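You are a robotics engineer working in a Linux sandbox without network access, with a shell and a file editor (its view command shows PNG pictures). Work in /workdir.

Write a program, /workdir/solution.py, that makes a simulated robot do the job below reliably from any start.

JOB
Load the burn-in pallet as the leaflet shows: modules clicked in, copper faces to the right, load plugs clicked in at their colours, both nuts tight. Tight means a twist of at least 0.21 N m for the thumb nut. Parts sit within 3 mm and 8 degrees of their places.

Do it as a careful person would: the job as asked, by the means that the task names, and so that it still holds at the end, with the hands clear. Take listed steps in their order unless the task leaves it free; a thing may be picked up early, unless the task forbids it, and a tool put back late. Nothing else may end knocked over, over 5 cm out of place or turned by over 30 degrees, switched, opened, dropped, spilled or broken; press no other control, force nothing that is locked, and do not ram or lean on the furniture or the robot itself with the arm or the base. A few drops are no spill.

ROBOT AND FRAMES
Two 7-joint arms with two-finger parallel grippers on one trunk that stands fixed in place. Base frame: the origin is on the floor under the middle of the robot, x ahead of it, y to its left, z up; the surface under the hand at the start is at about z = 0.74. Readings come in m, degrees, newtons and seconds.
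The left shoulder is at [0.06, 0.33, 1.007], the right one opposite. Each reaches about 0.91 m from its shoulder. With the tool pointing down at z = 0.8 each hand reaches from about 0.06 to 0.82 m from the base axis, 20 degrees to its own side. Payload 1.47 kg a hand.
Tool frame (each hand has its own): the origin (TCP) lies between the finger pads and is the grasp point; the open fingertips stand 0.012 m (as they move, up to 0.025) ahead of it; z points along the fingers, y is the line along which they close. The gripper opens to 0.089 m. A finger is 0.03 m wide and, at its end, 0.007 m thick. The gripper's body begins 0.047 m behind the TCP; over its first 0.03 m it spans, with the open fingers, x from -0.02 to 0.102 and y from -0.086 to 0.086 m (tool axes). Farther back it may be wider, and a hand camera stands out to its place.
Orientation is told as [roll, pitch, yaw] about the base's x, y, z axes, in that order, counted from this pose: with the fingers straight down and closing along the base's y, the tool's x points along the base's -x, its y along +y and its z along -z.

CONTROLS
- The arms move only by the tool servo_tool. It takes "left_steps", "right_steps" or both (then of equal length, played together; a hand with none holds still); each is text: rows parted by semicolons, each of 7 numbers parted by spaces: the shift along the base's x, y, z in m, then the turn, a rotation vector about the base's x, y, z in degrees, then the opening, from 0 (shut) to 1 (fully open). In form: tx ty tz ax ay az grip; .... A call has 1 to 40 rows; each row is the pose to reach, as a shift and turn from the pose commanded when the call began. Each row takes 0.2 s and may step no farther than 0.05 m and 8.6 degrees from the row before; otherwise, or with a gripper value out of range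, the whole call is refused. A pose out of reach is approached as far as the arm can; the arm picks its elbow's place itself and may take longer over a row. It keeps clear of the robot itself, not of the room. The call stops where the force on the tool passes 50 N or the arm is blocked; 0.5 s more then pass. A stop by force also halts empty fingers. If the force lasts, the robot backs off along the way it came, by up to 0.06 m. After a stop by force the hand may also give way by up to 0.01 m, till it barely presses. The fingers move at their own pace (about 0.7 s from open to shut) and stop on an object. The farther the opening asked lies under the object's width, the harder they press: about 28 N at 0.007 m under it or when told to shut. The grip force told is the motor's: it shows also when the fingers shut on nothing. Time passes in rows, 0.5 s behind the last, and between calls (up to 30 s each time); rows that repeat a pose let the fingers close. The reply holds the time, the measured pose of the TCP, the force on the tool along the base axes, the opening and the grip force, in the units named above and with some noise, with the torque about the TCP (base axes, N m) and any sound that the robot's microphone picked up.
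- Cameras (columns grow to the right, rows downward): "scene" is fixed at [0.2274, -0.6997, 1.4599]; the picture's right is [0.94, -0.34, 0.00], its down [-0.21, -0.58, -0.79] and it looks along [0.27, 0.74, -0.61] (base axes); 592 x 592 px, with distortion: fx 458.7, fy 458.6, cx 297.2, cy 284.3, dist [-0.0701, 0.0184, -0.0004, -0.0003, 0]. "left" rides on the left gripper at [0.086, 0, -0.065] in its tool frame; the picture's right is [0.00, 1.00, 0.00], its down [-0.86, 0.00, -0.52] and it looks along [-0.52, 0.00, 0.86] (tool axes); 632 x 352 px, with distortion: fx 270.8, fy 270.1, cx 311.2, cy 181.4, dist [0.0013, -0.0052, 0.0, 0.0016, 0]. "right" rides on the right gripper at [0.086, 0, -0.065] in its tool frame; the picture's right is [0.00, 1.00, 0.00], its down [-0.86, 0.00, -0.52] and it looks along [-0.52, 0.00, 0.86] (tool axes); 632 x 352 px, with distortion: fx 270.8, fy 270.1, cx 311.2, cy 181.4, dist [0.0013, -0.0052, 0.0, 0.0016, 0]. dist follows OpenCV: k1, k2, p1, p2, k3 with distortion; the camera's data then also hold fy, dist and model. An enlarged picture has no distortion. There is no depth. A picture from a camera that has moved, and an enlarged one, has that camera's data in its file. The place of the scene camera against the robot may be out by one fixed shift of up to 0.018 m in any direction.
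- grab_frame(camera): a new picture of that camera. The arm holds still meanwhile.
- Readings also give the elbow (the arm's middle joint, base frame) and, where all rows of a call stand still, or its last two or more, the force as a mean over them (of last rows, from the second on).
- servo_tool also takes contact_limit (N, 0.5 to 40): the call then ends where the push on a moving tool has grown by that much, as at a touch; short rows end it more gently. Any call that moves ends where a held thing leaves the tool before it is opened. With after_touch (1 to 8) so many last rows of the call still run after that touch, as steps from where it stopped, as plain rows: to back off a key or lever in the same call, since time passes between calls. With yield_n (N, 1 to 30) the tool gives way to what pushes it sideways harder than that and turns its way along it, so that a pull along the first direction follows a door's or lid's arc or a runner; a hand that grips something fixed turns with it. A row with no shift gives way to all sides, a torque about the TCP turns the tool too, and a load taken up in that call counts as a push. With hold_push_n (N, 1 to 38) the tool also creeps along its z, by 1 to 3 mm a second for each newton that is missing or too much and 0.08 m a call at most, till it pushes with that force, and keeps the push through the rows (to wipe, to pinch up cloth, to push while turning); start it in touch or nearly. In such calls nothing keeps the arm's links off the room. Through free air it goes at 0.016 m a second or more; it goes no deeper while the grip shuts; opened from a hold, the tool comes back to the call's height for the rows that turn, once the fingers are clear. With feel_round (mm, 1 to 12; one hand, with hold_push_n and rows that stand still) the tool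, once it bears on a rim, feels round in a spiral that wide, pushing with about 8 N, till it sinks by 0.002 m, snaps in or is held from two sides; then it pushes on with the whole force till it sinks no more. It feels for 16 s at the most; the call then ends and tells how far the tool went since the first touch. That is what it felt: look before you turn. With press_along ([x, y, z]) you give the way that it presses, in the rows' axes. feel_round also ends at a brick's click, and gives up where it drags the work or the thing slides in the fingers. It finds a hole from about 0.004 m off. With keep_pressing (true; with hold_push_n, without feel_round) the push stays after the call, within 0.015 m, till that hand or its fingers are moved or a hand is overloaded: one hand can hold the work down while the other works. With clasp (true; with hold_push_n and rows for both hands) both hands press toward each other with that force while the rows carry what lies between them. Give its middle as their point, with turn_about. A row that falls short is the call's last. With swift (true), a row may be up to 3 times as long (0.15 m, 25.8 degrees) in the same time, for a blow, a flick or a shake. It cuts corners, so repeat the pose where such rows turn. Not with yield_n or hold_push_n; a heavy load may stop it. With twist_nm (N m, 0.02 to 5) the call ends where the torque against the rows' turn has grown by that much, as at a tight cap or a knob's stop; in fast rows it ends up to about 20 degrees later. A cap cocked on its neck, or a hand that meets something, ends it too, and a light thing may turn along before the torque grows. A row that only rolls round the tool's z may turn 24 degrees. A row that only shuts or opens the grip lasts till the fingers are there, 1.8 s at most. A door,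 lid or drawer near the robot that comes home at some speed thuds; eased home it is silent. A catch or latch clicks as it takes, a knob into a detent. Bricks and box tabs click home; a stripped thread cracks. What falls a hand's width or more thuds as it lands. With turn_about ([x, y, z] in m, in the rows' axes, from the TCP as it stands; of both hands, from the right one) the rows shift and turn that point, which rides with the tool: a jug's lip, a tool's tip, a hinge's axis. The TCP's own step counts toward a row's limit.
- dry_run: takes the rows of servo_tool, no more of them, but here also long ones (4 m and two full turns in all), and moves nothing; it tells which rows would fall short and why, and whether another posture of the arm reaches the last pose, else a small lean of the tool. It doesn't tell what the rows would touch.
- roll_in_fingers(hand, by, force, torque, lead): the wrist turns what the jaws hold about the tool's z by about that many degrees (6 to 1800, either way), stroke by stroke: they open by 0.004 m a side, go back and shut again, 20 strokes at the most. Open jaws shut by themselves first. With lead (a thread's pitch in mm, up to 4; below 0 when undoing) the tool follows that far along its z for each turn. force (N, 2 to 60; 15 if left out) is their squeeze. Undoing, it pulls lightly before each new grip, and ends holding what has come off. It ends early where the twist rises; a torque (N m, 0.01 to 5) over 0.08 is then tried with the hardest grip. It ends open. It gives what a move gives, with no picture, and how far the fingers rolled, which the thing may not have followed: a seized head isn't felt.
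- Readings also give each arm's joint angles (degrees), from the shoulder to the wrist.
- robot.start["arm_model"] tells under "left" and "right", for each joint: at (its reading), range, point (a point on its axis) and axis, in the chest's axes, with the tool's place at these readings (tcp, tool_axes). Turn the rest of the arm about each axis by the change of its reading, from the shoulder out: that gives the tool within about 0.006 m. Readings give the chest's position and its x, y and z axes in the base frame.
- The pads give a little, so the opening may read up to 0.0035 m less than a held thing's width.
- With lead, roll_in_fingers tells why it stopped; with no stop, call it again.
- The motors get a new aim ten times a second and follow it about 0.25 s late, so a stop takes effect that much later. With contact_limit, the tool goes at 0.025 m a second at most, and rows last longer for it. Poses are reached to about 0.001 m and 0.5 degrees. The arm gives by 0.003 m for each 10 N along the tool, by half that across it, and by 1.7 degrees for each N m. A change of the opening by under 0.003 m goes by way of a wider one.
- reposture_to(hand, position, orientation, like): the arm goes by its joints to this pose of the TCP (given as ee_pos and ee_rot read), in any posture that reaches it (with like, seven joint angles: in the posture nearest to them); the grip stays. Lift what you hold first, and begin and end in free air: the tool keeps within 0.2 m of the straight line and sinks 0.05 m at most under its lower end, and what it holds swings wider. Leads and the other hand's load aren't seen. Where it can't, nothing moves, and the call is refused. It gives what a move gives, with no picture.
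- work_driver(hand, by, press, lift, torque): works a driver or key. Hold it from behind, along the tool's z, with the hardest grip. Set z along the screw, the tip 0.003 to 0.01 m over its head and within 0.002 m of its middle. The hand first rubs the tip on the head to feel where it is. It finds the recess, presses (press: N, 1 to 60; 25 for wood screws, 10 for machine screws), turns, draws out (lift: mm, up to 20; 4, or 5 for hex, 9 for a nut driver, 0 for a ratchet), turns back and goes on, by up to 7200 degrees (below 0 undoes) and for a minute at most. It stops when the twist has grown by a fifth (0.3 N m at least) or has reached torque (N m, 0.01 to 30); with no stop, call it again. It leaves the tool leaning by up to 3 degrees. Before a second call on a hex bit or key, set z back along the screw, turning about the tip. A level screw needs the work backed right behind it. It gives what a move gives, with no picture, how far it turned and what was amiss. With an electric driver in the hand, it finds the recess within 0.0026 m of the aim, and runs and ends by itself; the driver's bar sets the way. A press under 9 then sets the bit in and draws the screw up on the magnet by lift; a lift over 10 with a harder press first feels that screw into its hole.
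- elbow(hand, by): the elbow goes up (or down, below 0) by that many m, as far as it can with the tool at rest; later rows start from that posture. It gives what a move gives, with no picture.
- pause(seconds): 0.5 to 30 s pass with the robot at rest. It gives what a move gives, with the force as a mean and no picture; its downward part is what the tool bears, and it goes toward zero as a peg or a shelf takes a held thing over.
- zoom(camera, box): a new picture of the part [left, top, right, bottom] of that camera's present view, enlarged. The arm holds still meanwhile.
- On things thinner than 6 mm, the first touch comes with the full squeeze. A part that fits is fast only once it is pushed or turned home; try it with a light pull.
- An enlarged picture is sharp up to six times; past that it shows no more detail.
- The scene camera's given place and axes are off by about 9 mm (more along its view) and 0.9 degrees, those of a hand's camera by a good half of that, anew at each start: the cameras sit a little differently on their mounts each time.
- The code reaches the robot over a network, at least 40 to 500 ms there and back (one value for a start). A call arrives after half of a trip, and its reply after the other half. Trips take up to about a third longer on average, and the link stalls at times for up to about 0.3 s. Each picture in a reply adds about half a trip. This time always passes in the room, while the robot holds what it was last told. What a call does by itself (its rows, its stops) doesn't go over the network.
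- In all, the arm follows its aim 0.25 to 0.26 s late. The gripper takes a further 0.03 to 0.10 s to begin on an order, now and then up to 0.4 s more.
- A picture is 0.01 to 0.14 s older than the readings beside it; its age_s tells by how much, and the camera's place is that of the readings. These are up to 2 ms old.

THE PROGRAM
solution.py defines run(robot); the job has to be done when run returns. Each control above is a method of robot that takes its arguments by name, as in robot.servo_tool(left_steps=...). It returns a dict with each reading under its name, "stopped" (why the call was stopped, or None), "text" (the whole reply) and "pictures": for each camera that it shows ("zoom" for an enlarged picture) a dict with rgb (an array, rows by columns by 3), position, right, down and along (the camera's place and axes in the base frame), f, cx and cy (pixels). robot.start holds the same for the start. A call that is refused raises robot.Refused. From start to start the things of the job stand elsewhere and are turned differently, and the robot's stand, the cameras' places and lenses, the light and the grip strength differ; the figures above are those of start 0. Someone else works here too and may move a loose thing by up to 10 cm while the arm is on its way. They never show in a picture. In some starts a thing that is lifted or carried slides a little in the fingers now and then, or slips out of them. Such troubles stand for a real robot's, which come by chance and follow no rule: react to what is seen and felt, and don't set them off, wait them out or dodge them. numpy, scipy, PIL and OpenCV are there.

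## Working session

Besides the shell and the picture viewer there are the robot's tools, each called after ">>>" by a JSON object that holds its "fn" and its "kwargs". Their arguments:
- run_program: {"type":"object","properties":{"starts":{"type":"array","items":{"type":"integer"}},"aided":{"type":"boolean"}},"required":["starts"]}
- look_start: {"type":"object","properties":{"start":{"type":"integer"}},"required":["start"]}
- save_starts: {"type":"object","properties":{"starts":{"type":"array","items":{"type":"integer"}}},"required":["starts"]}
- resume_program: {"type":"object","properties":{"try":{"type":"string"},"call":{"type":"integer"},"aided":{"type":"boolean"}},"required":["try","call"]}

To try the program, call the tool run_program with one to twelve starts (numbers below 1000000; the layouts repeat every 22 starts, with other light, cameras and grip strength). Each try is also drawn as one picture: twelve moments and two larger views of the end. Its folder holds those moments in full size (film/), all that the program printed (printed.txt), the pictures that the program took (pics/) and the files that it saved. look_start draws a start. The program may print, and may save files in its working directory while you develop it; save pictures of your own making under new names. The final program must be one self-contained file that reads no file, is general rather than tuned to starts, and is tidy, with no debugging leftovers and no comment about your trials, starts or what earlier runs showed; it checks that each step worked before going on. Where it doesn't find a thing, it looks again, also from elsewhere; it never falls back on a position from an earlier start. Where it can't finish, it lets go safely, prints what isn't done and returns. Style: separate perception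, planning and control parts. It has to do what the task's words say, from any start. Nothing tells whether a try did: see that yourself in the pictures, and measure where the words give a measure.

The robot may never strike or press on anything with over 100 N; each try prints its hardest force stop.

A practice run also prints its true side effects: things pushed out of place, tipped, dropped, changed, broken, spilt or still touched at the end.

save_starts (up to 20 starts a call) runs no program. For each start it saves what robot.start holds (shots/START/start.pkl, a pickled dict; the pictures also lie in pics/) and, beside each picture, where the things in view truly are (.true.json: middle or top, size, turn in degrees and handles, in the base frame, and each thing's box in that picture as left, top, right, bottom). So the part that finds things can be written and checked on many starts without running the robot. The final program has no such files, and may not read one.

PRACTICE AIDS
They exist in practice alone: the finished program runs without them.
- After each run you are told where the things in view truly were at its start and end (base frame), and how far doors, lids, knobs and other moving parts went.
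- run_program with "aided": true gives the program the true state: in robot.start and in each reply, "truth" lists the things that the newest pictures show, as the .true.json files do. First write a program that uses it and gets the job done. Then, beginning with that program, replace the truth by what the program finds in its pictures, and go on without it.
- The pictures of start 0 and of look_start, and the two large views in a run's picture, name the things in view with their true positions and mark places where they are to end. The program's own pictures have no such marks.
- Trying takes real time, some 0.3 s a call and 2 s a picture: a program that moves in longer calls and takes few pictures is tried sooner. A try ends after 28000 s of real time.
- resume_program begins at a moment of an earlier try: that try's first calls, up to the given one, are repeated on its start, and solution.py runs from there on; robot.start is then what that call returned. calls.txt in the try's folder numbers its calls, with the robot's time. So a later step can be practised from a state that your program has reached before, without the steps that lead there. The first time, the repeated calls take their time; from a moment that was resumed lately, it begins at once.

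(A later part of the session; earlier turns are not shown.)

```bash
cd /workdir && cat src/30_views.py src/32_fit.py
```

```text
# =============================================================================
# Perception: pictures
# =============================================================================

NOMINAL_CAMERA = Pose((0.08625, 0.0, -0.0641), [(0, -0.8558, -0.5173), (1, 0, 0), (0, -0.5173, 0.8558)])
BENCH_TINT = np.array([0.84, 1.0, 1.14])
WEAK_EDGE = 3.0

# Ranges of hue (degrees), saturation, and brightness against the picture's median.
TONES = {
    "black": ((-20, 340), (0.0, 1.0), (0.0, 0.38)),
    "white": ((-20, 340), (0.0, 0.13), (0.8, 9.0)),
    "grey": ((-20, 340), (0.0, 0.17), (0.35, 9.0)),
    "bench": ((180, 235), (0.12, 0.42), (0.4, 9.0)),
    "copper": ((8, 40), (0.3, 1.0), (0.2, 0.95)),
    "green": ((115, 175), (0.35, 1.0), (0.25, 9.0)),
    "blue": ((205, 240), (0.48, 1.0), (0.25, 9.0)),
    "red": ((-20, 10), (0.35, 1.0), (0.25, 9.0)),
    "orange": ((10, 35), (0.4, 1.0), (0.3, 9.0)),
    "yellow": ((35, 70), (0.4, 1.0), (0.3, 9.0)),
}
MIXED_TONES = {"plug": (*COLOURS, "grey"), "metal": ("grey", "black")}


def has_tone(hsv, tone):
    if tone in MIXED_TONES:
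        return np.any([has_tone(hsv, part) for part in MIXED_TONES[tone]], axis=0)
    low, high = np.transpose(TONES[tone])
    return ((hsv >= low) & (hsv <= high)).all(axis=-1)


def edge_directions(image):
    """The direction across edges, from rows toward columns, as complex numbers of twice the angle; near 1 at clear edges."""
    down, across = cv2.Sobel(image, -1, 0, 1, scale=1 / 8), cv2.Sobel(image, -1, 1, 0, scale=1 / 8)
    dd, aa, da = (cv2.transform(product, np.ones((1, 3))) for product in (down * down, across * across, down * across))
    return (dd - aa + 2j * da) / (dd + aa + 3 * (2 * WEAK_EDGE) ** 2)


@dataclass
class Camera:
    """What has been learned about a hand's camera: its mount, its arm's offset, its colour cast."""
    mount: Pose = field(default_factory=Pose)
    shift: np.ndarray = field(default_factory=lambda: np.zeros(3))
    gains: np.ndarray = field(default_factory=lambda: np.ones(3))


class View:
    """One undistorted picture from a hand's camera."""

    def __init__(self, picture, camera, width):
        self.rgb, self.camera, self.width = picture["rgb"], camera, width
        self.f, self.centre = picture["f"], np.array([picture["cx"], picture["cy"]])
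        self.size = np.array(self.rgb.shape[1::-1])
        u, _, v = np.linalg.svd(np.column_stack([picture[axis] for axis in ("right", "down", "along")]))
        self.told = Pose(picture["position"], u @ v)

    @property
    def pose(self):
        return self.told.shifted(self.camera.shift) * self.camera.mount

    @property
    def tool(self):
        return self.told.shifted(self.camera.shift) * NOMINAL_CAMERA.inverse()

    @cached_property
    def level(self):
        return max(np.median(self.rgb[..., 1][self.clear]), 1.0)

    def project(self, points):
        """Pixels and depths of points."""
        local = self.pose.inverse()(points)
        depth = np.maximum(local[..., 2], 1e-3)
        return self.centre + self.f * local[..., :2] / depth[..., None], depth

    def lift(self, pixels, height):
        """The points at a height that pixels show."""
        rays = np.insert((pixels - self.centre) / self.f, 2, 1.0, axis=-1) @ self.pose.R.T
        return self.pose.p + rays * ((height - self.pose.p[2]) / np.minimum(rays[..., 2:], -0.05))

    def sees(self, points, covers=()):
        """Which points lie in the picture, hidden neither by the fingers nor by the covers (pose, boxes)."""
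        pixels, _ = self.project(points)
        seen = ((pixels > 3) & (pixels < self.size - 4)).all(axis=1)
        for pose, boxes in ((self.tool, finger_boxes(self.width)), *covers):
            inverse = pose.inverse()
            seen[seen] = ~hidden_by_boxes(inverse(points[seen]), inverse(self.pose.p), boxes)
        return seen

    def sample(self, image, pixels):
        return cv2.remap(image, np.float32(pixels), None, cv2.INTER_LINEAR, borderMode=cv2.BORDER_REPLICATE)

    def balanced(self, rgb):
        """Colours of this picture as hue, saturation and brightness, free of cast and exposure."""
        hsv = cv2.cvtColor(np.float32(rgb * self.camera.gains / self.level), cv2.COLOR_RGB2HSV)
        hsv[..., 0] = (hsv[..., 0] + 20) % 360 - 20
        return hsv

    @property
    def smooth(self):
        return cv2.GaussianBlur(np.float32(self.rgb), None, 0.7)

    @property
    def hsv(self):
        return self.balanced(cv2.GaussianBlur(self.rgb, None, 1.0))

    def lookup(self, values, points):
        """What an image of this view holds at some points; beyond the picture, what its border holds."""
        columns, rows = np.moveaxis(np.int32(np.clip(self.project(points)[0] + 0.5, 0, self.size - 1)), -1, 0)
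        return values[rows, columns]

    def edge_agreement(self, directions, points, tangents):
        """How well an image of edge directions agrees with edges through some points, from -1 to 1."""
        normals = np.cross(tangents, points - self.pose.p) @ self.pose.R[:, :2]
        across = normals[..., 1] + 1j * normals[..., 0] + 1e-9
        return (self.lookup(directions, points) * across.conj() / across).real

    def colours_at(self, points):
        return self.balanced(self.sample(self.rgb, self.project(points)[0][None]))[0]

    def outline(self, corners):
        """A mask of the convex hull of some points."""
        hull = cv2.convexHull(np.int32(np.clip(self.project(corners)[0], -9999, 9999)))
        return cv2.fillConvexPoly(np.zeros(self.rgb.shape[:2], np.uint8), hull, 1) > 0

    @property
    def fingers(self):
        return np.any([self.outline(self.tool(corners_of(low - 0.002, high + 0.002))) for low, high in finger_boxes(self.width)], axis=0)

    @cached_property
    def clear(self):
        """A mask of the pixels that look down past the fingers."""
        across, down = ((np.arange(count) - centre) / self.f for count, centre in zip(self.size, self.centre))
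        rise = self.pose.R[2]
        return (rise[0] * across + rise[1] * down[:, None] + rise[2] < -0.2) & ~self.fingers


def balance_white(views):
    """Learn a camera's colour cast from pictures that show mostly bench."""
    pixels = np.vstack([view.rgb[view.clear][::17] for view in views]) + 1.0
    tints = pixels / pixels[:, 1:2]
    tint = np.median(tints, axis=0)
    for _ in range(3):
        tint = np.median(tints[np.abs(tints - tint).max(axis=1) < 0.06], axis=0)
    views[0].camera.gains = BENCH_TINT / tint


def viewing_pose(target, distance, yaw, tilt):
    """The tool pose from which the camera faces a point."""
    camera = Pose(R=tool_rotation(yaw, tilt)) * NOMINAL_CAMERA
    return Pose(target - distance * camera.R[:, 2] - camera.p, tool_rotation(yaw, tilt))
# =============================================================================
# Perception: fitting shapes to edges
# =============================================================================

EDGE_STEP = 0.5
GAMMA = 1.8


def slack(shift, degrees, axes=np.eye(3)):
    """How far a pose may be off along and about three axes, as six twists."""
    return np.diag(np.hstack([shift, np.radians(degrees)])) @ np.kron(np.eye(2), axes.T)


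class EdgeScan:
    """The edges that a picture shows on short lines across the edges of a shape.

    Each row belongs to one visible point of the shape: where on its line edges peak (offsets, m) and
    how clearly (weights), and how the point moves along the line with a twist of shape or camera.
    """

    def __init__(self, shape, pose, view, reach, covers):
        camera = view.pose
        points, tangents, across, contrast, faint = shape.edges_from(pose.inverse()(camera.p))
        seen = view.sees(pose(points), covers)
        self.count = seen.sum()
        if not self.count:
            return
        points, self.faint = pose(points[seen]), faint[seen]
        normals = unit(np.cross(tangents[seen] @ pose.R.T, points - camera.p))
        normals *= np.where(dot(normals, across[seen] @ pose.R.T) < 0, -1.0, 1.0)[:, None]
        self.motion = np.hstack([normals, np.cross(points - pose.p, normals),
                                 -normals @ camera.R, -np.cross(points - camera.p, normals) @ camera.R])
        pixels, depth = view.project(points)
        in_picture = normals @ camera.R[:, :2]
        self.pixel = depth / view.f * np.linalg.norm(in_picture, axis=1)
        self.noise = np.hypot(0.6 * self.pixel, 0.4 * MM)
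        self.reach = np.maximum(reach, 1.6 * self.pixel)
        self._find_peaks(view, pixels, unit(in_picture), contrast[seen, None])

    def _find_peaks(self, view, pixels, normals, contrast):
        half = int(np.median(self.reach / self.pixel) / EDGE_STEP) + 6
        steps = EDGE_STEP * np.arange(-half, half + 1)
        lines, sideways = pixels[:, None] + steps[:, None] * normals[:, None], normals[:, None, ::-1] * (-1, 1)
        profile = sum(np.float32(view.sample(view.rgb, lines + k * sideways)) for k in (-1, 0, 1)) / 3
        slopes = ndimage.gaussian_filter1d([profile ** GAMMA, profile], 0.8 / EDGE_STEP, axis=2, order=1) / EDGE_STEP
        light, clearness = np.where(contrast != 0, np.maximum(contrast * slopes.mean(axis=3), 0), np.sqrt(dot(slopes, slopes) / 3))
        before, here, after, clearness = light[:, :-2], light[:, 1:-1], light[:, 2:], clearness[:, 1:-1]
        between = np.clip(0.5 * (before - after) / np.minimum(before - 2 * here + after, -1e-6), -1, 1)
        self.offsets = (steps[1:-1] + EDGE_STEP * between) * self.pixel[:, None]
        self.weights = ((here > before) & (here >= after)) * clearness ** 2 / (clearness ** 2 + WEAK_EDGE ** 2)

    def nearest(self, spread):
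        """For each point the offset and weight of the clearest edge, allowing for its distance."""
        merit = self.weights * np.exp(-0.5 * (self.offsets / spread[:, None]) ** 2)
        best = (np.arange(self.count), merit.argmax(axis=1))
        return self.offsets[best], self.weights[best], merit[best]

    def votes(self, twists):
        """How many points would lie on an edge after each twist of the shape."""
        spread = self.noise / self.pixel / EDGE_STEP
        field = ndimage.gaussian_filter1d(self.weights, np.median(spread), axis=1) * np.median(spread)
        steps = (self.motion[:, :6] / (self.pixel[:, None] * EDGE_STEP)) @ twists.T + field.shape[1] / 2
        return np.take_along_axis(field, np.clip(steps.astype(int), 0, field.shape[1] - 1), axis=1).sum(axis=0)


def scan_edges(shape, pose, views, reach, covers):
    return [scan for scan in (EdgeScan(shape, pose, view, reach, covers) for view in views) if scan.count]


def search_shape(shape, pose, views, freedom, covers=(), count=1):
    """Try every pose within a freedom of up to three ways, in steps of about 1 mm; returns the best few peaks."""
    ways = freedom[freedom.any(axis=1)]
    travel = np.linalg.norm(ways[:, :3], axis=1) + np.linalg.norm(ways[:, 3:], axis=1) * shape.radius
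    ticks = [np.linspace(-1, 1, 2 * min(int(t / MM), 10) + 3) for t in travel]
    shares = np.stack(np.meshgrid(*ticks, indexing="ij"), axis=-1).reshape(-1, len(ticks))
    scans = scan_edges(shape, pose, views, np.linalg.norm(travel), covers)
    votes = (1e-3 + sum(scan.votes(shares @ ways) for scan in scans)) * (1 - 0.02 * dot(shares, shares))
    highest = ndimage.maximum_filter(votes.reshape([len(tick) for tick in ticks]), 3).ravel()
    peaks = np.flatnonzero((votes == highest) & (votes > 0.8 * votes.max()))
    return [pose.nudged(shares[peak] @ ways) for peak in peaks[np.argsort(-votes[peaks])[:count]]]


def fit_shape(shape, pose, views, freedom, reaches=(2, 1.5, 1), covers=(), mount_freedom=None):
    """Move a shape until its edges lie on those of the pictures, looking less far (mm) at each pass.

    With a mount freedom, the mount of the views' camera is corrected as well.
    """
    twists = np.zeros((12, 12))
    twists[:6, :6], twists[6:, 6:] = freedom, 0 if mount_freedom is None else mount_freedom
    moved = np.zeros(12)
    for reach in np.array(reaches) * MM:
        scans = scan_edges(shape, pose, views, reach, covers)
        if not scans:
            break
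        error, weight, _ = np.hstack([scan.nearest(0.7 * scan.reach) for scan in scans])
        noise, scale = np.hstack([(scan.noise, 0.3 * scan.reach) for scan in scans])
        jacobian, step = np.vstack([scan.motion for scan in scans]) @ twists.T, np.zeros(12)
        for _ in range(6):
            weighted = jacobian.T * (weight / noise ** 2 / (1 + ((error - jacobian @ step) / scale) ** 2))
            step = np.linalg.solve(weighted @ jacobian + np.eye(12), weighted @ error - moved)
        moved += step
        pose = pose.nudged((step @ twists)[:6])
        if mount_freedom is not None:
            views[0].camera.mount = views[0].camera.mount * Pose().nudged((step @ twists)[6:])
    return pose


def edge_support(shape, pose, views, covers=()):
    """The share of a shape's visible edges that the pictures bear out."""
    hits = [scan.nearest(scan.noise)[2][~scan.faint] for scan in scan_edges(shape, pose, views, 1.0 * MM, covers)]
    return sum(map(np.sum, hits)) / max(sum(map(len, hits)), 20)


def tone_support(shape, pose, views, covers=()):
    """The share of a shape's visible spots that have their colour."""
    good, total = 1.0, 1.0
    for view in views:
        points, tones = shape.spots_from(pose.inverse()(view.pose.p))
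        seen = view.sees(pose(points), covers)
        if seen.any():
            hsv, tones = view.colours_at(pose(points[seen])), tones[seen]
            good += sum(has_tone(hsv[tones == tone], tone).sum() for tone in set(tones))
            total += seen.sum()
    return good / total
```

```bash
cd /workdir && cat src/34_detect.py src/36_bench.py src/38_held.py
```

```text
# =============================================================================
# Perception: finding things
# =============================================================================

AREA = ((0.15, -0.75), (1.05, 0.85))


class Chart:
    """A square grid over a piece of the bench; rows run along x, columns along y."""

    def __init__(self, low, high, cell):
        self.low, self.cell = np.array(low[:2], float), cell
        self.shape = tuple(np.int32(np.ceil((np.array(high[:2]) - self.low) / cell)))

    def cells(self, points):
        return (np.asarray(points)[..., :2] - self.low) / self.cell

    def places(self, cells):
        return self.low + np.asarray(cells) * self.cell

    def lookup(self, values, points):
        rows, columns = np.moveaxis(np.clip(np.int32(self.cells(points) + 0.5), 0, np.array(self.shape) - 1), -1, 0)
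        return values[rows, columns]

    def points(self):
        return self.places(np.dstack(np.indices(self.shape)))

    def draw(self, values, corners, value, margin):
        """Fill the convex outline of some corners, grown by a margin."""
        outline = cv2.convexHull(np.int32(16 * self.cells(corners)[:, ::-1]))
        cv2.fillConvexPoly(values, outline, value, shift=4)
        cv2.polylines(values, [outline], True, value, max(1, round(2 * margin / self.cell)), shift=4)

    def flatten(self, view, image, height, border=cv2.BORDER_REPLICATE):
        """An image of a view, laid onto a level plane."""
        inverse = view.pose.inverse()
        lens = np.array([(view.f, 0, view.centre[0]), (0, view.f, view.centre[1]), (0, 0, 1)])
        plane = np.column_stack([self.cell * inverse.R[:, 1], self.cell * inverse.R[:, 0], inverse((*self.low, height))])
        flags = cv2.INTER_LINEAR | cv2.WARP_INVERSE_MAP
        return cv2.warpPerspective(image, lens @ plane, self.shape[::-1], flags=flags, borderMode=border)

    def marked(self, view, mask, height):
        """The cells of a level plane that lie well inside a mask of a view."""
        return cv2.erode(self.flatten(view, np.uint8(mask), height, cv2.BORDER_CONSTANT), np.ones((3, 3))) > 0

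    def fused_edges(self, views, height):
        """The direction across edges on a level plane, fused over views."""
        total, weight = np.zeros(self.shape, np.complex64), np.zeros(self.shape, np.float32)
        for view in views:
            seen = self.marked(view, view.clear, height)
            total += seen * edge_directions(self.flatten(view, view.smooth, height))
            weight += seen
        return total / (weight + 0.2)


class Matcher:
    """Slides patterns of weighted cells over a chart's values."""

    def __init__(self, values):
        self.shape = values.shape
        self.spectrum = fft.fft2(np.complex64(values), [fft.next_fast_len(count + 40) for count in self.shape])

    def match(self, cells, weights):
        pattern = np.zeros_like(self.spectrum)
        np.add.at(pattern, tuple((np.int32(np.round(cells[:, :2])) % pattern.shape).T), weights)
        return fft.ifft2(self.spectrum * fft.fft2(pattern).conj()).real[:self.shape[0], :self.shape[1]]


def disc(radius):
    return cv2.getStructuringElement(cv2.MORPH_ELLIPSE, (2 * int(radius) + 1,) * 2)


def outline_from_above(kind, rest):
    """A resting thing's pose about the middle of its top, and that top's edge points, directions and height."""
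    pose = kind.resting(rest, 0, 0, 0, 0)
    points, tangents, *_ = kind.shape.edges_from(pose.inverse()(100 * Z_AXIS))
    points, tangents = pose(points), tangents @ pose.R.T
    height = np.median(points[:, 2])
    level, near = (np.abs(points[:, 2] - height) < limit for limit in (0.002, 0.01))
    middle = (points[level].min(axis=0) + points[level].max(axis=0)) / 2 * (1, 1, 0)
    return pose.shifted(-middle), points[near] - middle, np.arctan2(tangents[near, 1], tangents[near, 0]), height


def candidates(kind, rest, views, chart, floor, allowed, count):
    """Places where the edges in the pictures match the top of a resting thing: its poses there, turned each way."""
    pose, points, directions, height = outline_from_above(kind, rest)
    edges = Matcher(chart.fused_edges(views, floor + height))
    yaws = np.linspace(0, 180, min(int(kind.shape.radius / chart.cell) + 8, 60), endpoint=False)
    turns = (0, 90, 180, 270) if kind in (PLUG, SINK) else (0, 180)
    if kind.is_round and abs(rest[2, 2]) > 0.5:
        yaws = turns = [0.0]
    elif kind is PLUG:
        yaws = np.hstack([yaws, yaws + 180])
    best, best_yaw = np.zeros(chart.shape, np.float32), np.zeros(chart.shape)
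    for yaw in yaws:
        across = -np.exp(2j * (directions + np.radians(yaw)))
        score = edges.match(points @ turn(Z_AXIS, yaw).T / chart.cell, across / len(across))
        best_yaw[score > best], best = yaw, np.maximum(score, best)
    best *= allowed
    peaks = np.argwhere((best == ndimage.maximum_filter(best, 9)) & (best > 0.12))
    peaks = peaks[np.argsort(-best[tuple(peaks.T)])[:count]]
    return [[flat_pose(*chart.places(cell), floor, best_yaw[tuple(cell)] + more) * pose for more in turns]
            for cell in peaks]


def views_of(point, views, count):
    """The few views that show a point best."""
    views = [view for view in views if view.sees(point[None])[0]]
    return sorted(views, key=lambda view: np.linalg.norm(view.pose.p - point))[:count]


def level_slack(kind, pose, shift, degrees):
    """The freedom of a thing that may slide and turn on the bench."""
    is_upright_rod = kind.is_round and abs(pose.R[2, 2]) > 0.5
    return slack((shift, shift, 0), (0, 0, 0 if is_upright_rod else min(degrees, np.degrees(1.5 * shift / kind.shape.radius))))


def settle_on_edges(kind, pose, views, covers=(), shift=0.008, degrees=8.0):
    """The nearby pose, at the same height, that best fits the pictures; and the support of its edges and tones."""
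    freedom = level_slack(kind, pose, shift, degrees)
    fitted = fit_shape(kind.shape, search_shape(kind.shape, pose, views, freedom, covers)[0], views, freedom, covers=covers)
    return fitted, edge_support(kind.shape, fitted, views, covers), tone_support(kind.shape, fitted, views, covers)


def refit(kind, pose, views, covers, shift, degrees):
    """The pose of a thing that probably has not moved, and how well it fits, allowing for shadows on it."""
    freedom, fits = level_slack(kind, pose, shift, degrees), []
    for start in (pose, *search_shape(kind.shape, pose, views, freedom, covers, count=3)):
        fitted = fit_shape(kind.shape, start, views, freedom, covers=covers)
        edges = edge_support(kind.shape, fitted, views, covers)
        fits.append((edges - 0.06 * min(farthest_move(kind, pose, fitted) / 0.003, 1.0), edges, fitted))
    _, edges, fitted = max(fits, key=lambda fit: fit[0])
    return fitted, edges * (1 + tone_support(kind.shape, fitted, views, covers)) / 2


def farthest_move(kind, before, after):
    """How far the corner of a thing moves that moves most between two poses."""
    return np.linalg.norm(after(kind.corners) - before(kind.corners), axis=1).max()


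def detect(kind, rest, views, chart, floor, allowed, count):
    """Likely poses of a kind of thing, each with its likeness."""
    found = []
    for poses in candidates(kind, rest, views, chart, floor, allowed, 25 * count):
        near = views_of(poses[0](kind.middle), views, 4)
        poses = [pose for pose in poses if near and tone_support(kind.shape, pose, near) > 0.4]
        if poses:
            pose, edges, tones = max((settle_on_edges(kind, pose, near) for pose in poses), key=lambda fit: fit[1] * fit[2])
            found.append((pose, edges * tones * (0.8 if len(near) == 1 else 1.0)))
        if len(found) >= 2 * count + 3:
            break
    return sorted(found, key=lambda fit: -fit[1])


def guess_pallet(views, floor):
    """Where a rectangle of the pallet's size holds the most green: its pose, turned either way."""
    chart, height = Chart(*AREA, 0.004), floor + BOARD_TOP * MM
    green = sum(np.float32(chart.marked(view, has_tone(view.hsv, "green") & view.clear, height)) for view in views)
    seen = sum(np.float32(chart.marked(view, view.clear, height)) for view in views)
    share, guesses = Matcher(np.minimum(2 * green / np.maximum(seen, 1), 1)), []
    points = np.array(list(grid(range(-188, 189, 4), range(-104, 105, 4), [0])))
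    weights = np.where((np.abs(points) < PALLET.high).all(axis=1), 1.0, -1.0)
    for yaw in range(0, 180, 2):
        score = share.match(points @ turn(Z_AXIS, yaw).T * MM / chart.cell, weights)
        guesses.append((score.max(), *chart.places(np.unravel_index(score.argmax(), score.shape)), yaw))
    _, x, y, yaw = max(guesses)
    return [flat_pose(x, y, floor, yaw + more) for more in (0, 180)]


def calibrate(guesses, close_views, other_views):
    """Correct a camera's mount on the pallet; returns the pallet's pose and how well it fits."""
    fits = []
    for guess in guesses:
        close_views[0].camera.mount = Pose()
        pose = search_shape(PALLET.shape, guess, close_views[:1], slack((0.016, 0.016, 0), (0, 0, 3)))[0]
        for views, reaches in ((close_views, (12, 10, 8, 6, 6, 4, 4, 3, 2, 2)), (close_views + other_views, (2, 1.5, 1))):
            pose = fit_shape(PALLET.shape, pose, views, slack((0.02, 0.02, 0.005), (0, 0, 5)), reaches,
                             mount_freedom=slack((0.005,) * 3, (0.6,) * 3))
        fits.append((edge_support(PALLET.shape, pose, close_views), pose, close_views[0].camera.mount))
    support, pose, close_views[0].camera.mount = max(fits, key=lambda fit: fit[0])
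    return pose, support


def colour_votes(points, views, covers):
    """How often the points show each of the plugs' colours."""
    seen = [(view, points[view.sees(points, covers)]) for view in views]
    hsv = np.vstack([np.zeros((1, 3))] + [view.colours_at(spots) for view, spots in seen if len(spots)])
    return np.array([has_tone(hsv, colour).mean() for colour in COLOURS])


def read_labels(pallet, views):
    """The socket that belongs to each colour, from the labels on the pallet."""
    labels = [pallet(np.array(list(grid((x - 10, x, x + 10), (LABEL_Y - 2,), (BOARD_TOP,)))) * MM) for x in SLOT_X]
    votes = np.array([colour_votes(label, views, [(pallet, PALLET.shape.solids)]) for label in labels])
    return {COLOURS[colour]: SLOT_X[socket] for socket, colour in zip(*linear_sum_assignment(-votes))}


def plug_colour(pose, views):
    points = np.vstack([pose(PLUG.shape.spots_from(pose.inverse()(view.pose.p))[0]) for view in views])
    return COLOURS[colour_votes(points, views, [(pose, PLUG.shape.solids)]).argmax()]
# =============================================================================
# Perception: the state of the bench
# =============================================================================

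ROUGH_FLOOR = 0.74
CHART, FINE_CHART = Chart(*AREA, 0.002), Chart(*AREA, 0.001)
CLUTTER_LEVELS = np.arange(0.0, 0.081, 0.01)
LEAFLET_SLOPE, LEAFLET_TOP, LEAFLET_SKEW = 1.74, 0.27, 0.035
SURE, DOUBTFUL = 0.5, 0.35


class Bench:
    """Where the known things are, and how high everything else stands above the bench."""

    def __init__(self, pallet, sockets):
        self.floor, self.sockets = pallet.p[2], sockets
        self.pallet = Thing(PALLET, pallet)
        self.things = [self.pallet]
        self.surface = np.zeros(CHART.shape, bool)
        self.leaflets, self.clutter = np.zeros((2, *CHART.shape), np.float32)

    def of_kind(self, kind):
        return [thing for thing in self.things if thing.kind is kind]

    def loose(self, kind):
        return [thing for thing in self.of_kind(kind) if thing.holder is not self.pallet]

    def empty_seats(self, kind):
        seated = [self.pallet.pose.inverse()(thing.middle)[0] / MM for thing in self.of_kind(kind) if thing.holder is self.pallet]
        return [x for x in FITTINGS[kind].xs if all(abs(x - other) > 10 for other in seated)]

    def missing(self):
        return [kind for kind, count in {RACK: 1, **PARTS}.items() if len(self.of_kind(kind)) < count]

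    def put(self, thing, pose):
        """Note a thing's new pose, and that of all it holds."""
        for held in self.things:
            if held.holder is thing:
                held.pose = pose * thing.pose.inverse() * held.pose
        thing.pose = pose

    def forget(self, thing):
        self.things = [other for other in self.things if thing not in (other, other.holder)]

    def covers(self, thing):
        """The things that may hide a thing from a camera."""
        near = [other for other in self.things if other is not thing
                and np.linalg.norm(other.middle - thing.middle) < 0.06 + other.kind.shape.radius + thing.kind.shape.radius]
        return [(other.pose, other.kind.shape.solids) for other in near]

    def relief(self, margin, without=(), clutter=True):
        """The height above the bench of whatever stands at each cell of the fine chart, grown by a margin."""
        pieces = [thing.pose(piece) for thing in self.things if thing not in without for piece in thing.kind.pieces]
        heights = np.zeros(FINE_CHART.shape, np.float32)
        for corners in sorted(pieces, key=lambda corners: corners[:, 2].max()):
            FINE_CHART.draw(heights, corners, corners[:, 2].max() - self.floor + margin, margin)
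        rest = cv2.dilate(np.maximum(self.leaflets, self.clutter * clutter), disc(margin / CHART.cell))
        return np.maximum(heights, cv2.resize(rest + margin * (rest > 0), FINE_CHART.shape[::-1]))

    def free_spots(self, without):
        """For each cell of the chart, how far the bare bench reaches around it."""
        bare = self.surface & (self.relief(0.0, without)[::2, ::2] == 0)
        return cv2.distanceTransform(np.uint8(bare), cv2.DIST_L2, 5) * CHART.cell

    def map_surface(self, views):
        """Find how far the bench reaches, and the leaflets that lean on it."""
        bare = np.any([CHART.marked(view, has_tone(view.hsv, "bench") & view.clear, self.floor) for view in views], axis=0)
        rows, columns = (np.flatnonzero(bare.sum(axis=axis) * CHART.cell > 0.25) for axis in (1, 0))
        self.surface[rows[0]:rows[-1], columns[0]:columns[-1]] = True
        white = sum(np.int32(CHART.marked(view, has_tone(view.hsv, "white") & view.clear, self.floor)) for view in views)
        seen = sum(np.int32(CHART.marked(view, view.clear, self.floor)) for view in views)
        paper = np.uint8((2 * white >= seen) & (seen > 0) & self.surface & ~bare & (self.relief(0.0)[::2, ::2] == 0))
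        for outline in cv2.findContours(cv2.morphologyEx(paper, cv2.MORPH_OPEN, disc(1)), cv2.RETR_EXTERNAL, 1)[0]:
            if min(cv2.minAreaRect(outline)[1]) * CHART.cell > 0.04 and outline[:, 0, 1].max() > rows[-1] - 10:
                card = cv2.fillConvexPoly(np.zeros(CHART.shape, np.uint8), cv2.convexHull(outline), 1)
                card[outline[:, 0, 1].min() + int(LEAFLET_SKEW / CHART.cell):] = 0
                behind_foot = np.cumsum(np.maximum.accumulate(card, axis=0), axis=0, dtype=np.float32) * CHART.cell
                self.leaflets = np.maximum(self.leaflets, np.minimum(LEAFLET_SLOPE * behind_foot, LEAFLET_TOP))

    def unexplained(self, view, relief):
        """The pixels of a view that show neither the bare bench nor anything in a relief."""
        pixels = np.dstack(np.meshgrid(*(np.arange(2, count, 4) for count in view.size)))
        known = ~CHART.lookup(self.surface, view.lift(pixels, self.floor))
        for height in np.arange(0.002, min(LEAFLET_TOP, view.pose.p[2] - self.floor), 0.006):
            known |= FINE_CHART.lookup(relief, view.lift(pixels, self.floor + height)) > height
        known = cv2.resize(np.uint8(known), tuple(view.size), interpolation=cv2.INTER_NEAREST) > 0
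        return view.clear & ~known & ~has_tone(view.hsv, "bench")

    def map_clutter(self, views):
        """Carve out the things that belong to no known kind, where the views show the bench."""
        relief = self.relief(0.005, clutter=False)
        masks = [(view, has_tone(view.hsv, "bench") & view.clear, self.unexplained(view, relief)) for view in views]
        standing = np.any([CHART.marked(view, odd, self.floor) for view, _, odd in masks], axis=0)
        heights = np.zeros(CHART.shape, np.float32)
        for level in CLUTTER_LEVELS:
            standing &= ~np.any([CHART.marked(view, bare, self.floor + level) for view, bare, _ in masks], axis=0)
            standing = cv2.morphologyEx(np.uint8(standing), cv2.MORPH_OPEN, disc(1)) > 0
            heights[standing] = level + CLUTTER_LEVELS[1]
        seen = sum(np.int32(CHART.marked(view, view.clear, self.floor)) for view in views)
        self.clutter = np.where(seen >= 2, heights, np.maximum(heights, self.clutter))

    def unknown_spots(self, reach):
        """Points round which all the clutter lies, the highest share of it first."""
        left, spots = np.float32(self.clutter > 0), []
        while left.sum() * CHART.cell ** 2 > 2e-4:
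            share = cv2.blur(left, (int(reach / CHART.cell),) * 2) * left
            spots.append(np.array([*CHART.places(np.unravel_index(share.argmax(), share.shape)), self.floor]))
            left[np.linalg.norm(CHART.points() - spots[-1][:2], axis=2) < reach] = 0.0
        return spots

    def shows(self, thing, views):
        """Whether the views show a thing where it is believed to be."""
        return refit(thing.kind, thing.pose, views, self.covers(thing), 0.002, 2.0)[1] > DOUBTFUL

    def confirm(self, thing, views, shift=0.004, degrees=4.0):
        """Refit a thing to the views; False if they show that it is no longer there."""
        pose, match = refit(thing.kind, thing.pose, views, self.covers(thing), shift, degrees)
        if match > DOUBTFUL:
            self.put(thing, pose)
        return match > DOUBTFUL

    def follow_pallet(self, views):
        """Refit the pallet, as far as the views show it; False if they show that it has gone."""
        pallet, covers = self.pallet, self.covers(self.pallet)
        if sum(scan.count for scan in scan_edges(PALLET.shape, pallet.pose, views, MM, covers)) < 60:
            return True
        pose = fit_shape(PALLET.shape, pallet.pose, views, slack((0.001, 0.001, 0), (0, 0, 0.2)), covers=covers)
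        if edge_support(PALLET.shape, pose, views, covers) < SURE:
            return self.confirm(pallet, views, 0.01, 4.0)
        self.put(pallet, pose)
        return True

    def find_pallet(self, views):
        """Find the pallet after it has been moved; False if the views do not show it."""
        before = self.pallet.pose
        self.put(self.pallet, min(guess_pallet(views, self.floor), key=lambda pose: pose.gap(before)[1]))
        if not self.confirm(self.pallet, views, 0.016, 4.0):
            self.put(self.pallet, before)
            return False
        return True

    def update(self, views, low, high):
        """Bring a part of the bench up to date."""
        for thing in list(self.things):
            near = views_of(thing.middle, views, 4)
            inside = ((thing.middle[:2] > low) & (thing.middle[:2] < high)).all()
            if inside and len(near) > 1 and self.pallet not in (thing, thing.holder) and not self.confirm(thing, near):
                self.forget(thing)
        self.search(views, low, high, tipped=True)
        self.map_clutter(views)

    def add(self, found):
        """Take in the likeliest of the things found, as far as they are missing and leave each other room."""
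        for match, thing in sorted(found, key=lambda entry: -entry[0]):
            taken = any(thing.overlaps(other) and other is not thing.holder for other in self.things)
            twice = thing.colour and any(other.colour == thing.colour for other in self.things)
            if match > SURE and thing.kind in self.missing() and not taken and not twice:
                self.things.append(thing)

    def search(self, views, low=AREA[0], high=AREA[1], tipped=False):
        """Look for the missing things in a part of the bench, lying as usual or also tipped."""
        chart = Chart(np.maximum(low, AREA[0]), np.minimum(high, AREA[1]), CHART.cell)
        points = chart.points()
        allowed = CHART.lookup(self.surface, points) & (FINE_CHART.lookup(self.relief(0.0, clutter=False), points) == 0)
        found = []
        for kind in self.missing():
            count = PARTS.get(kind, 1) - len(self.of_kind(kind))
            for rest in kind.rests if tipped else kind.rests[:1]:
                for pose, match in detect(kind, rest, views, chart, self.floor, allowed, count):
                    colour = plug_colour(pose, views_of(pose.p, views, 4)) if kind is PLUG else ""
                    found.append((match, Thing(kind, pose, colour)))
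        self.add(found)
        self.add(self.racked_plugs(views))
        return found

    def racked_plugs(self, views):
        for rack, y in grid(self.of_kind(RACK), RACK_Y):
            plug = Thing(PLUG, rack.pose * Pose(np.array([0, y, RACK_TOP]) * MM), holder=rack)
            near = views_of(plug.middle, views, 4)
            if near:
                plug.pose, edges, tones = settle_on_edges(PLUG, plug.pose, near, self.covers(plug), shift=0.002)
                plug.colour = plug_colour(plug.pose, near)
                yield edges * tones, plug
# =============================================================================
# Perception: parts in the fingers
# =============================================================================

PAD_MIDDLE = 0.014 * Z_AXIS
CLEAR_GAIN = 0.08


def squared_by_pads(planned, actual):
    """A part's pose in the tool frame once the pads have shut on it: centred and square between them."""
    error = actual * planned.inverse()
    slide = (error(PAD_MIDDLE) - PAD_MIDDLE) * (1, 0, 1)
    return planned.turned(turn(Y_AXIS, rotation_vector(error.R)[1]), PAD_MIDDLE).shifted(slide)


def learn_looks(kind, held, view):
    """A shape made of the edges that a view shows on a part in the fingers: its outline, print and all."""
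    pose, image = view.tool * held, view.smooth
    pixels = np.argwhere((cv2.Canny(np.uint8(image), 20, 40, L2gradient=True) > 0) & ~view.fingers)
    eye = pose.inverse() * view.pose
    rays = unit(np.insert((pixels[:, ::-1] - view.centre) / view.f, 2, 1.0, axis=1)) @ eye.R.T
    depths = np.minimum(*(first_hits(eye.p, rays, kind.shape.solids + [[-more], [more]]) + 2 * more for more in (0.0, 1.4 * MM)))
    keep = np.flatnonzero(depths < 0.2)
    keep = keep[::1 + len(keep) // 400]
    angles = np.angle(edge_directions(image)[tuple(pixels[keep].T)]) / 2
    across = np.column_stack([np.sin(angles), np.cos(angles), 0 * angles]) @ eye.R.T
    looks = Shape(1.0)
    looks.trace((eye.p + rays[keep] * depths[keep, None]) / MM, np.cross(across, eye.R[:, 2]), across, -rays[keep])
    return looks.finish()


def pose_in_fingers(looks, held, view):
    """A part's pose in the tool frame, which stays as it was unless the view clearly shows that it has slid.

    Between the pads a part can only slide, most likely downward, and swing about the line along which they close.
    """
    tool, before = view.tool, view.tool * held
    closing = tool.R[:, 1]
    sideways = unit(np.cross(closing, Z_AXIS))
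    axes = np.column_stack([sideways, closing, np.cross(sideways, closing)])
    unmoved = fit_shape(looks, before, [view], slack((0.0002, 0, 0.0002), (0, 0.2, 0), axes), (1, 0.7))
    to_beat = edge_support(looks, unmoved, [view]) + CLEAR_GAIN
    if to_beat > 0.85 or len(looks.edges) < 30:
        return held
    directions, trials = ndimage.gaussian_filter(edge_directions(view.smooth), 1.0), []
    slides = np.array(list(grid(range(-9, 10), [0], range(-24, 10)))) * MM
    for swing in range(-32, 33, 2):
        pose = before.turned(turn(closing, swing), tool(PAD_MIDDLE))
        points, tangents = pose(looks.edges[::2, :3]) + (slides @ axes.T)[:, None], looks.edges[::2, 3:6] @ pose.R.T
        odds = 0.008 * np.abs(slides[:, 0]) / MM + 0.001 * np.abs(slides[:, 2]) / MM + 0.003 * abs(swing)
        scores = view.edge_agreement(directions, points, tangents).mean(axis=1) - odds
        trials.append((scores.max(), swing, odds[scores.argmax()], pose.shifted(axes @ slides[scores.argmax()])))
    for *_, odds, pose in sorted(trials)[-4:]:
        pose = fit_shape(looks, pose, [view], slack((0.0003, 0, 0.001), (0, 0.5, 0), axes), (1, 0.7))
        merit = edge_support(looks, pose, [view]) - odds
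        if merit > to_beat:
            held, to_beat = tool.inverse() * pose, merit
    return held
```

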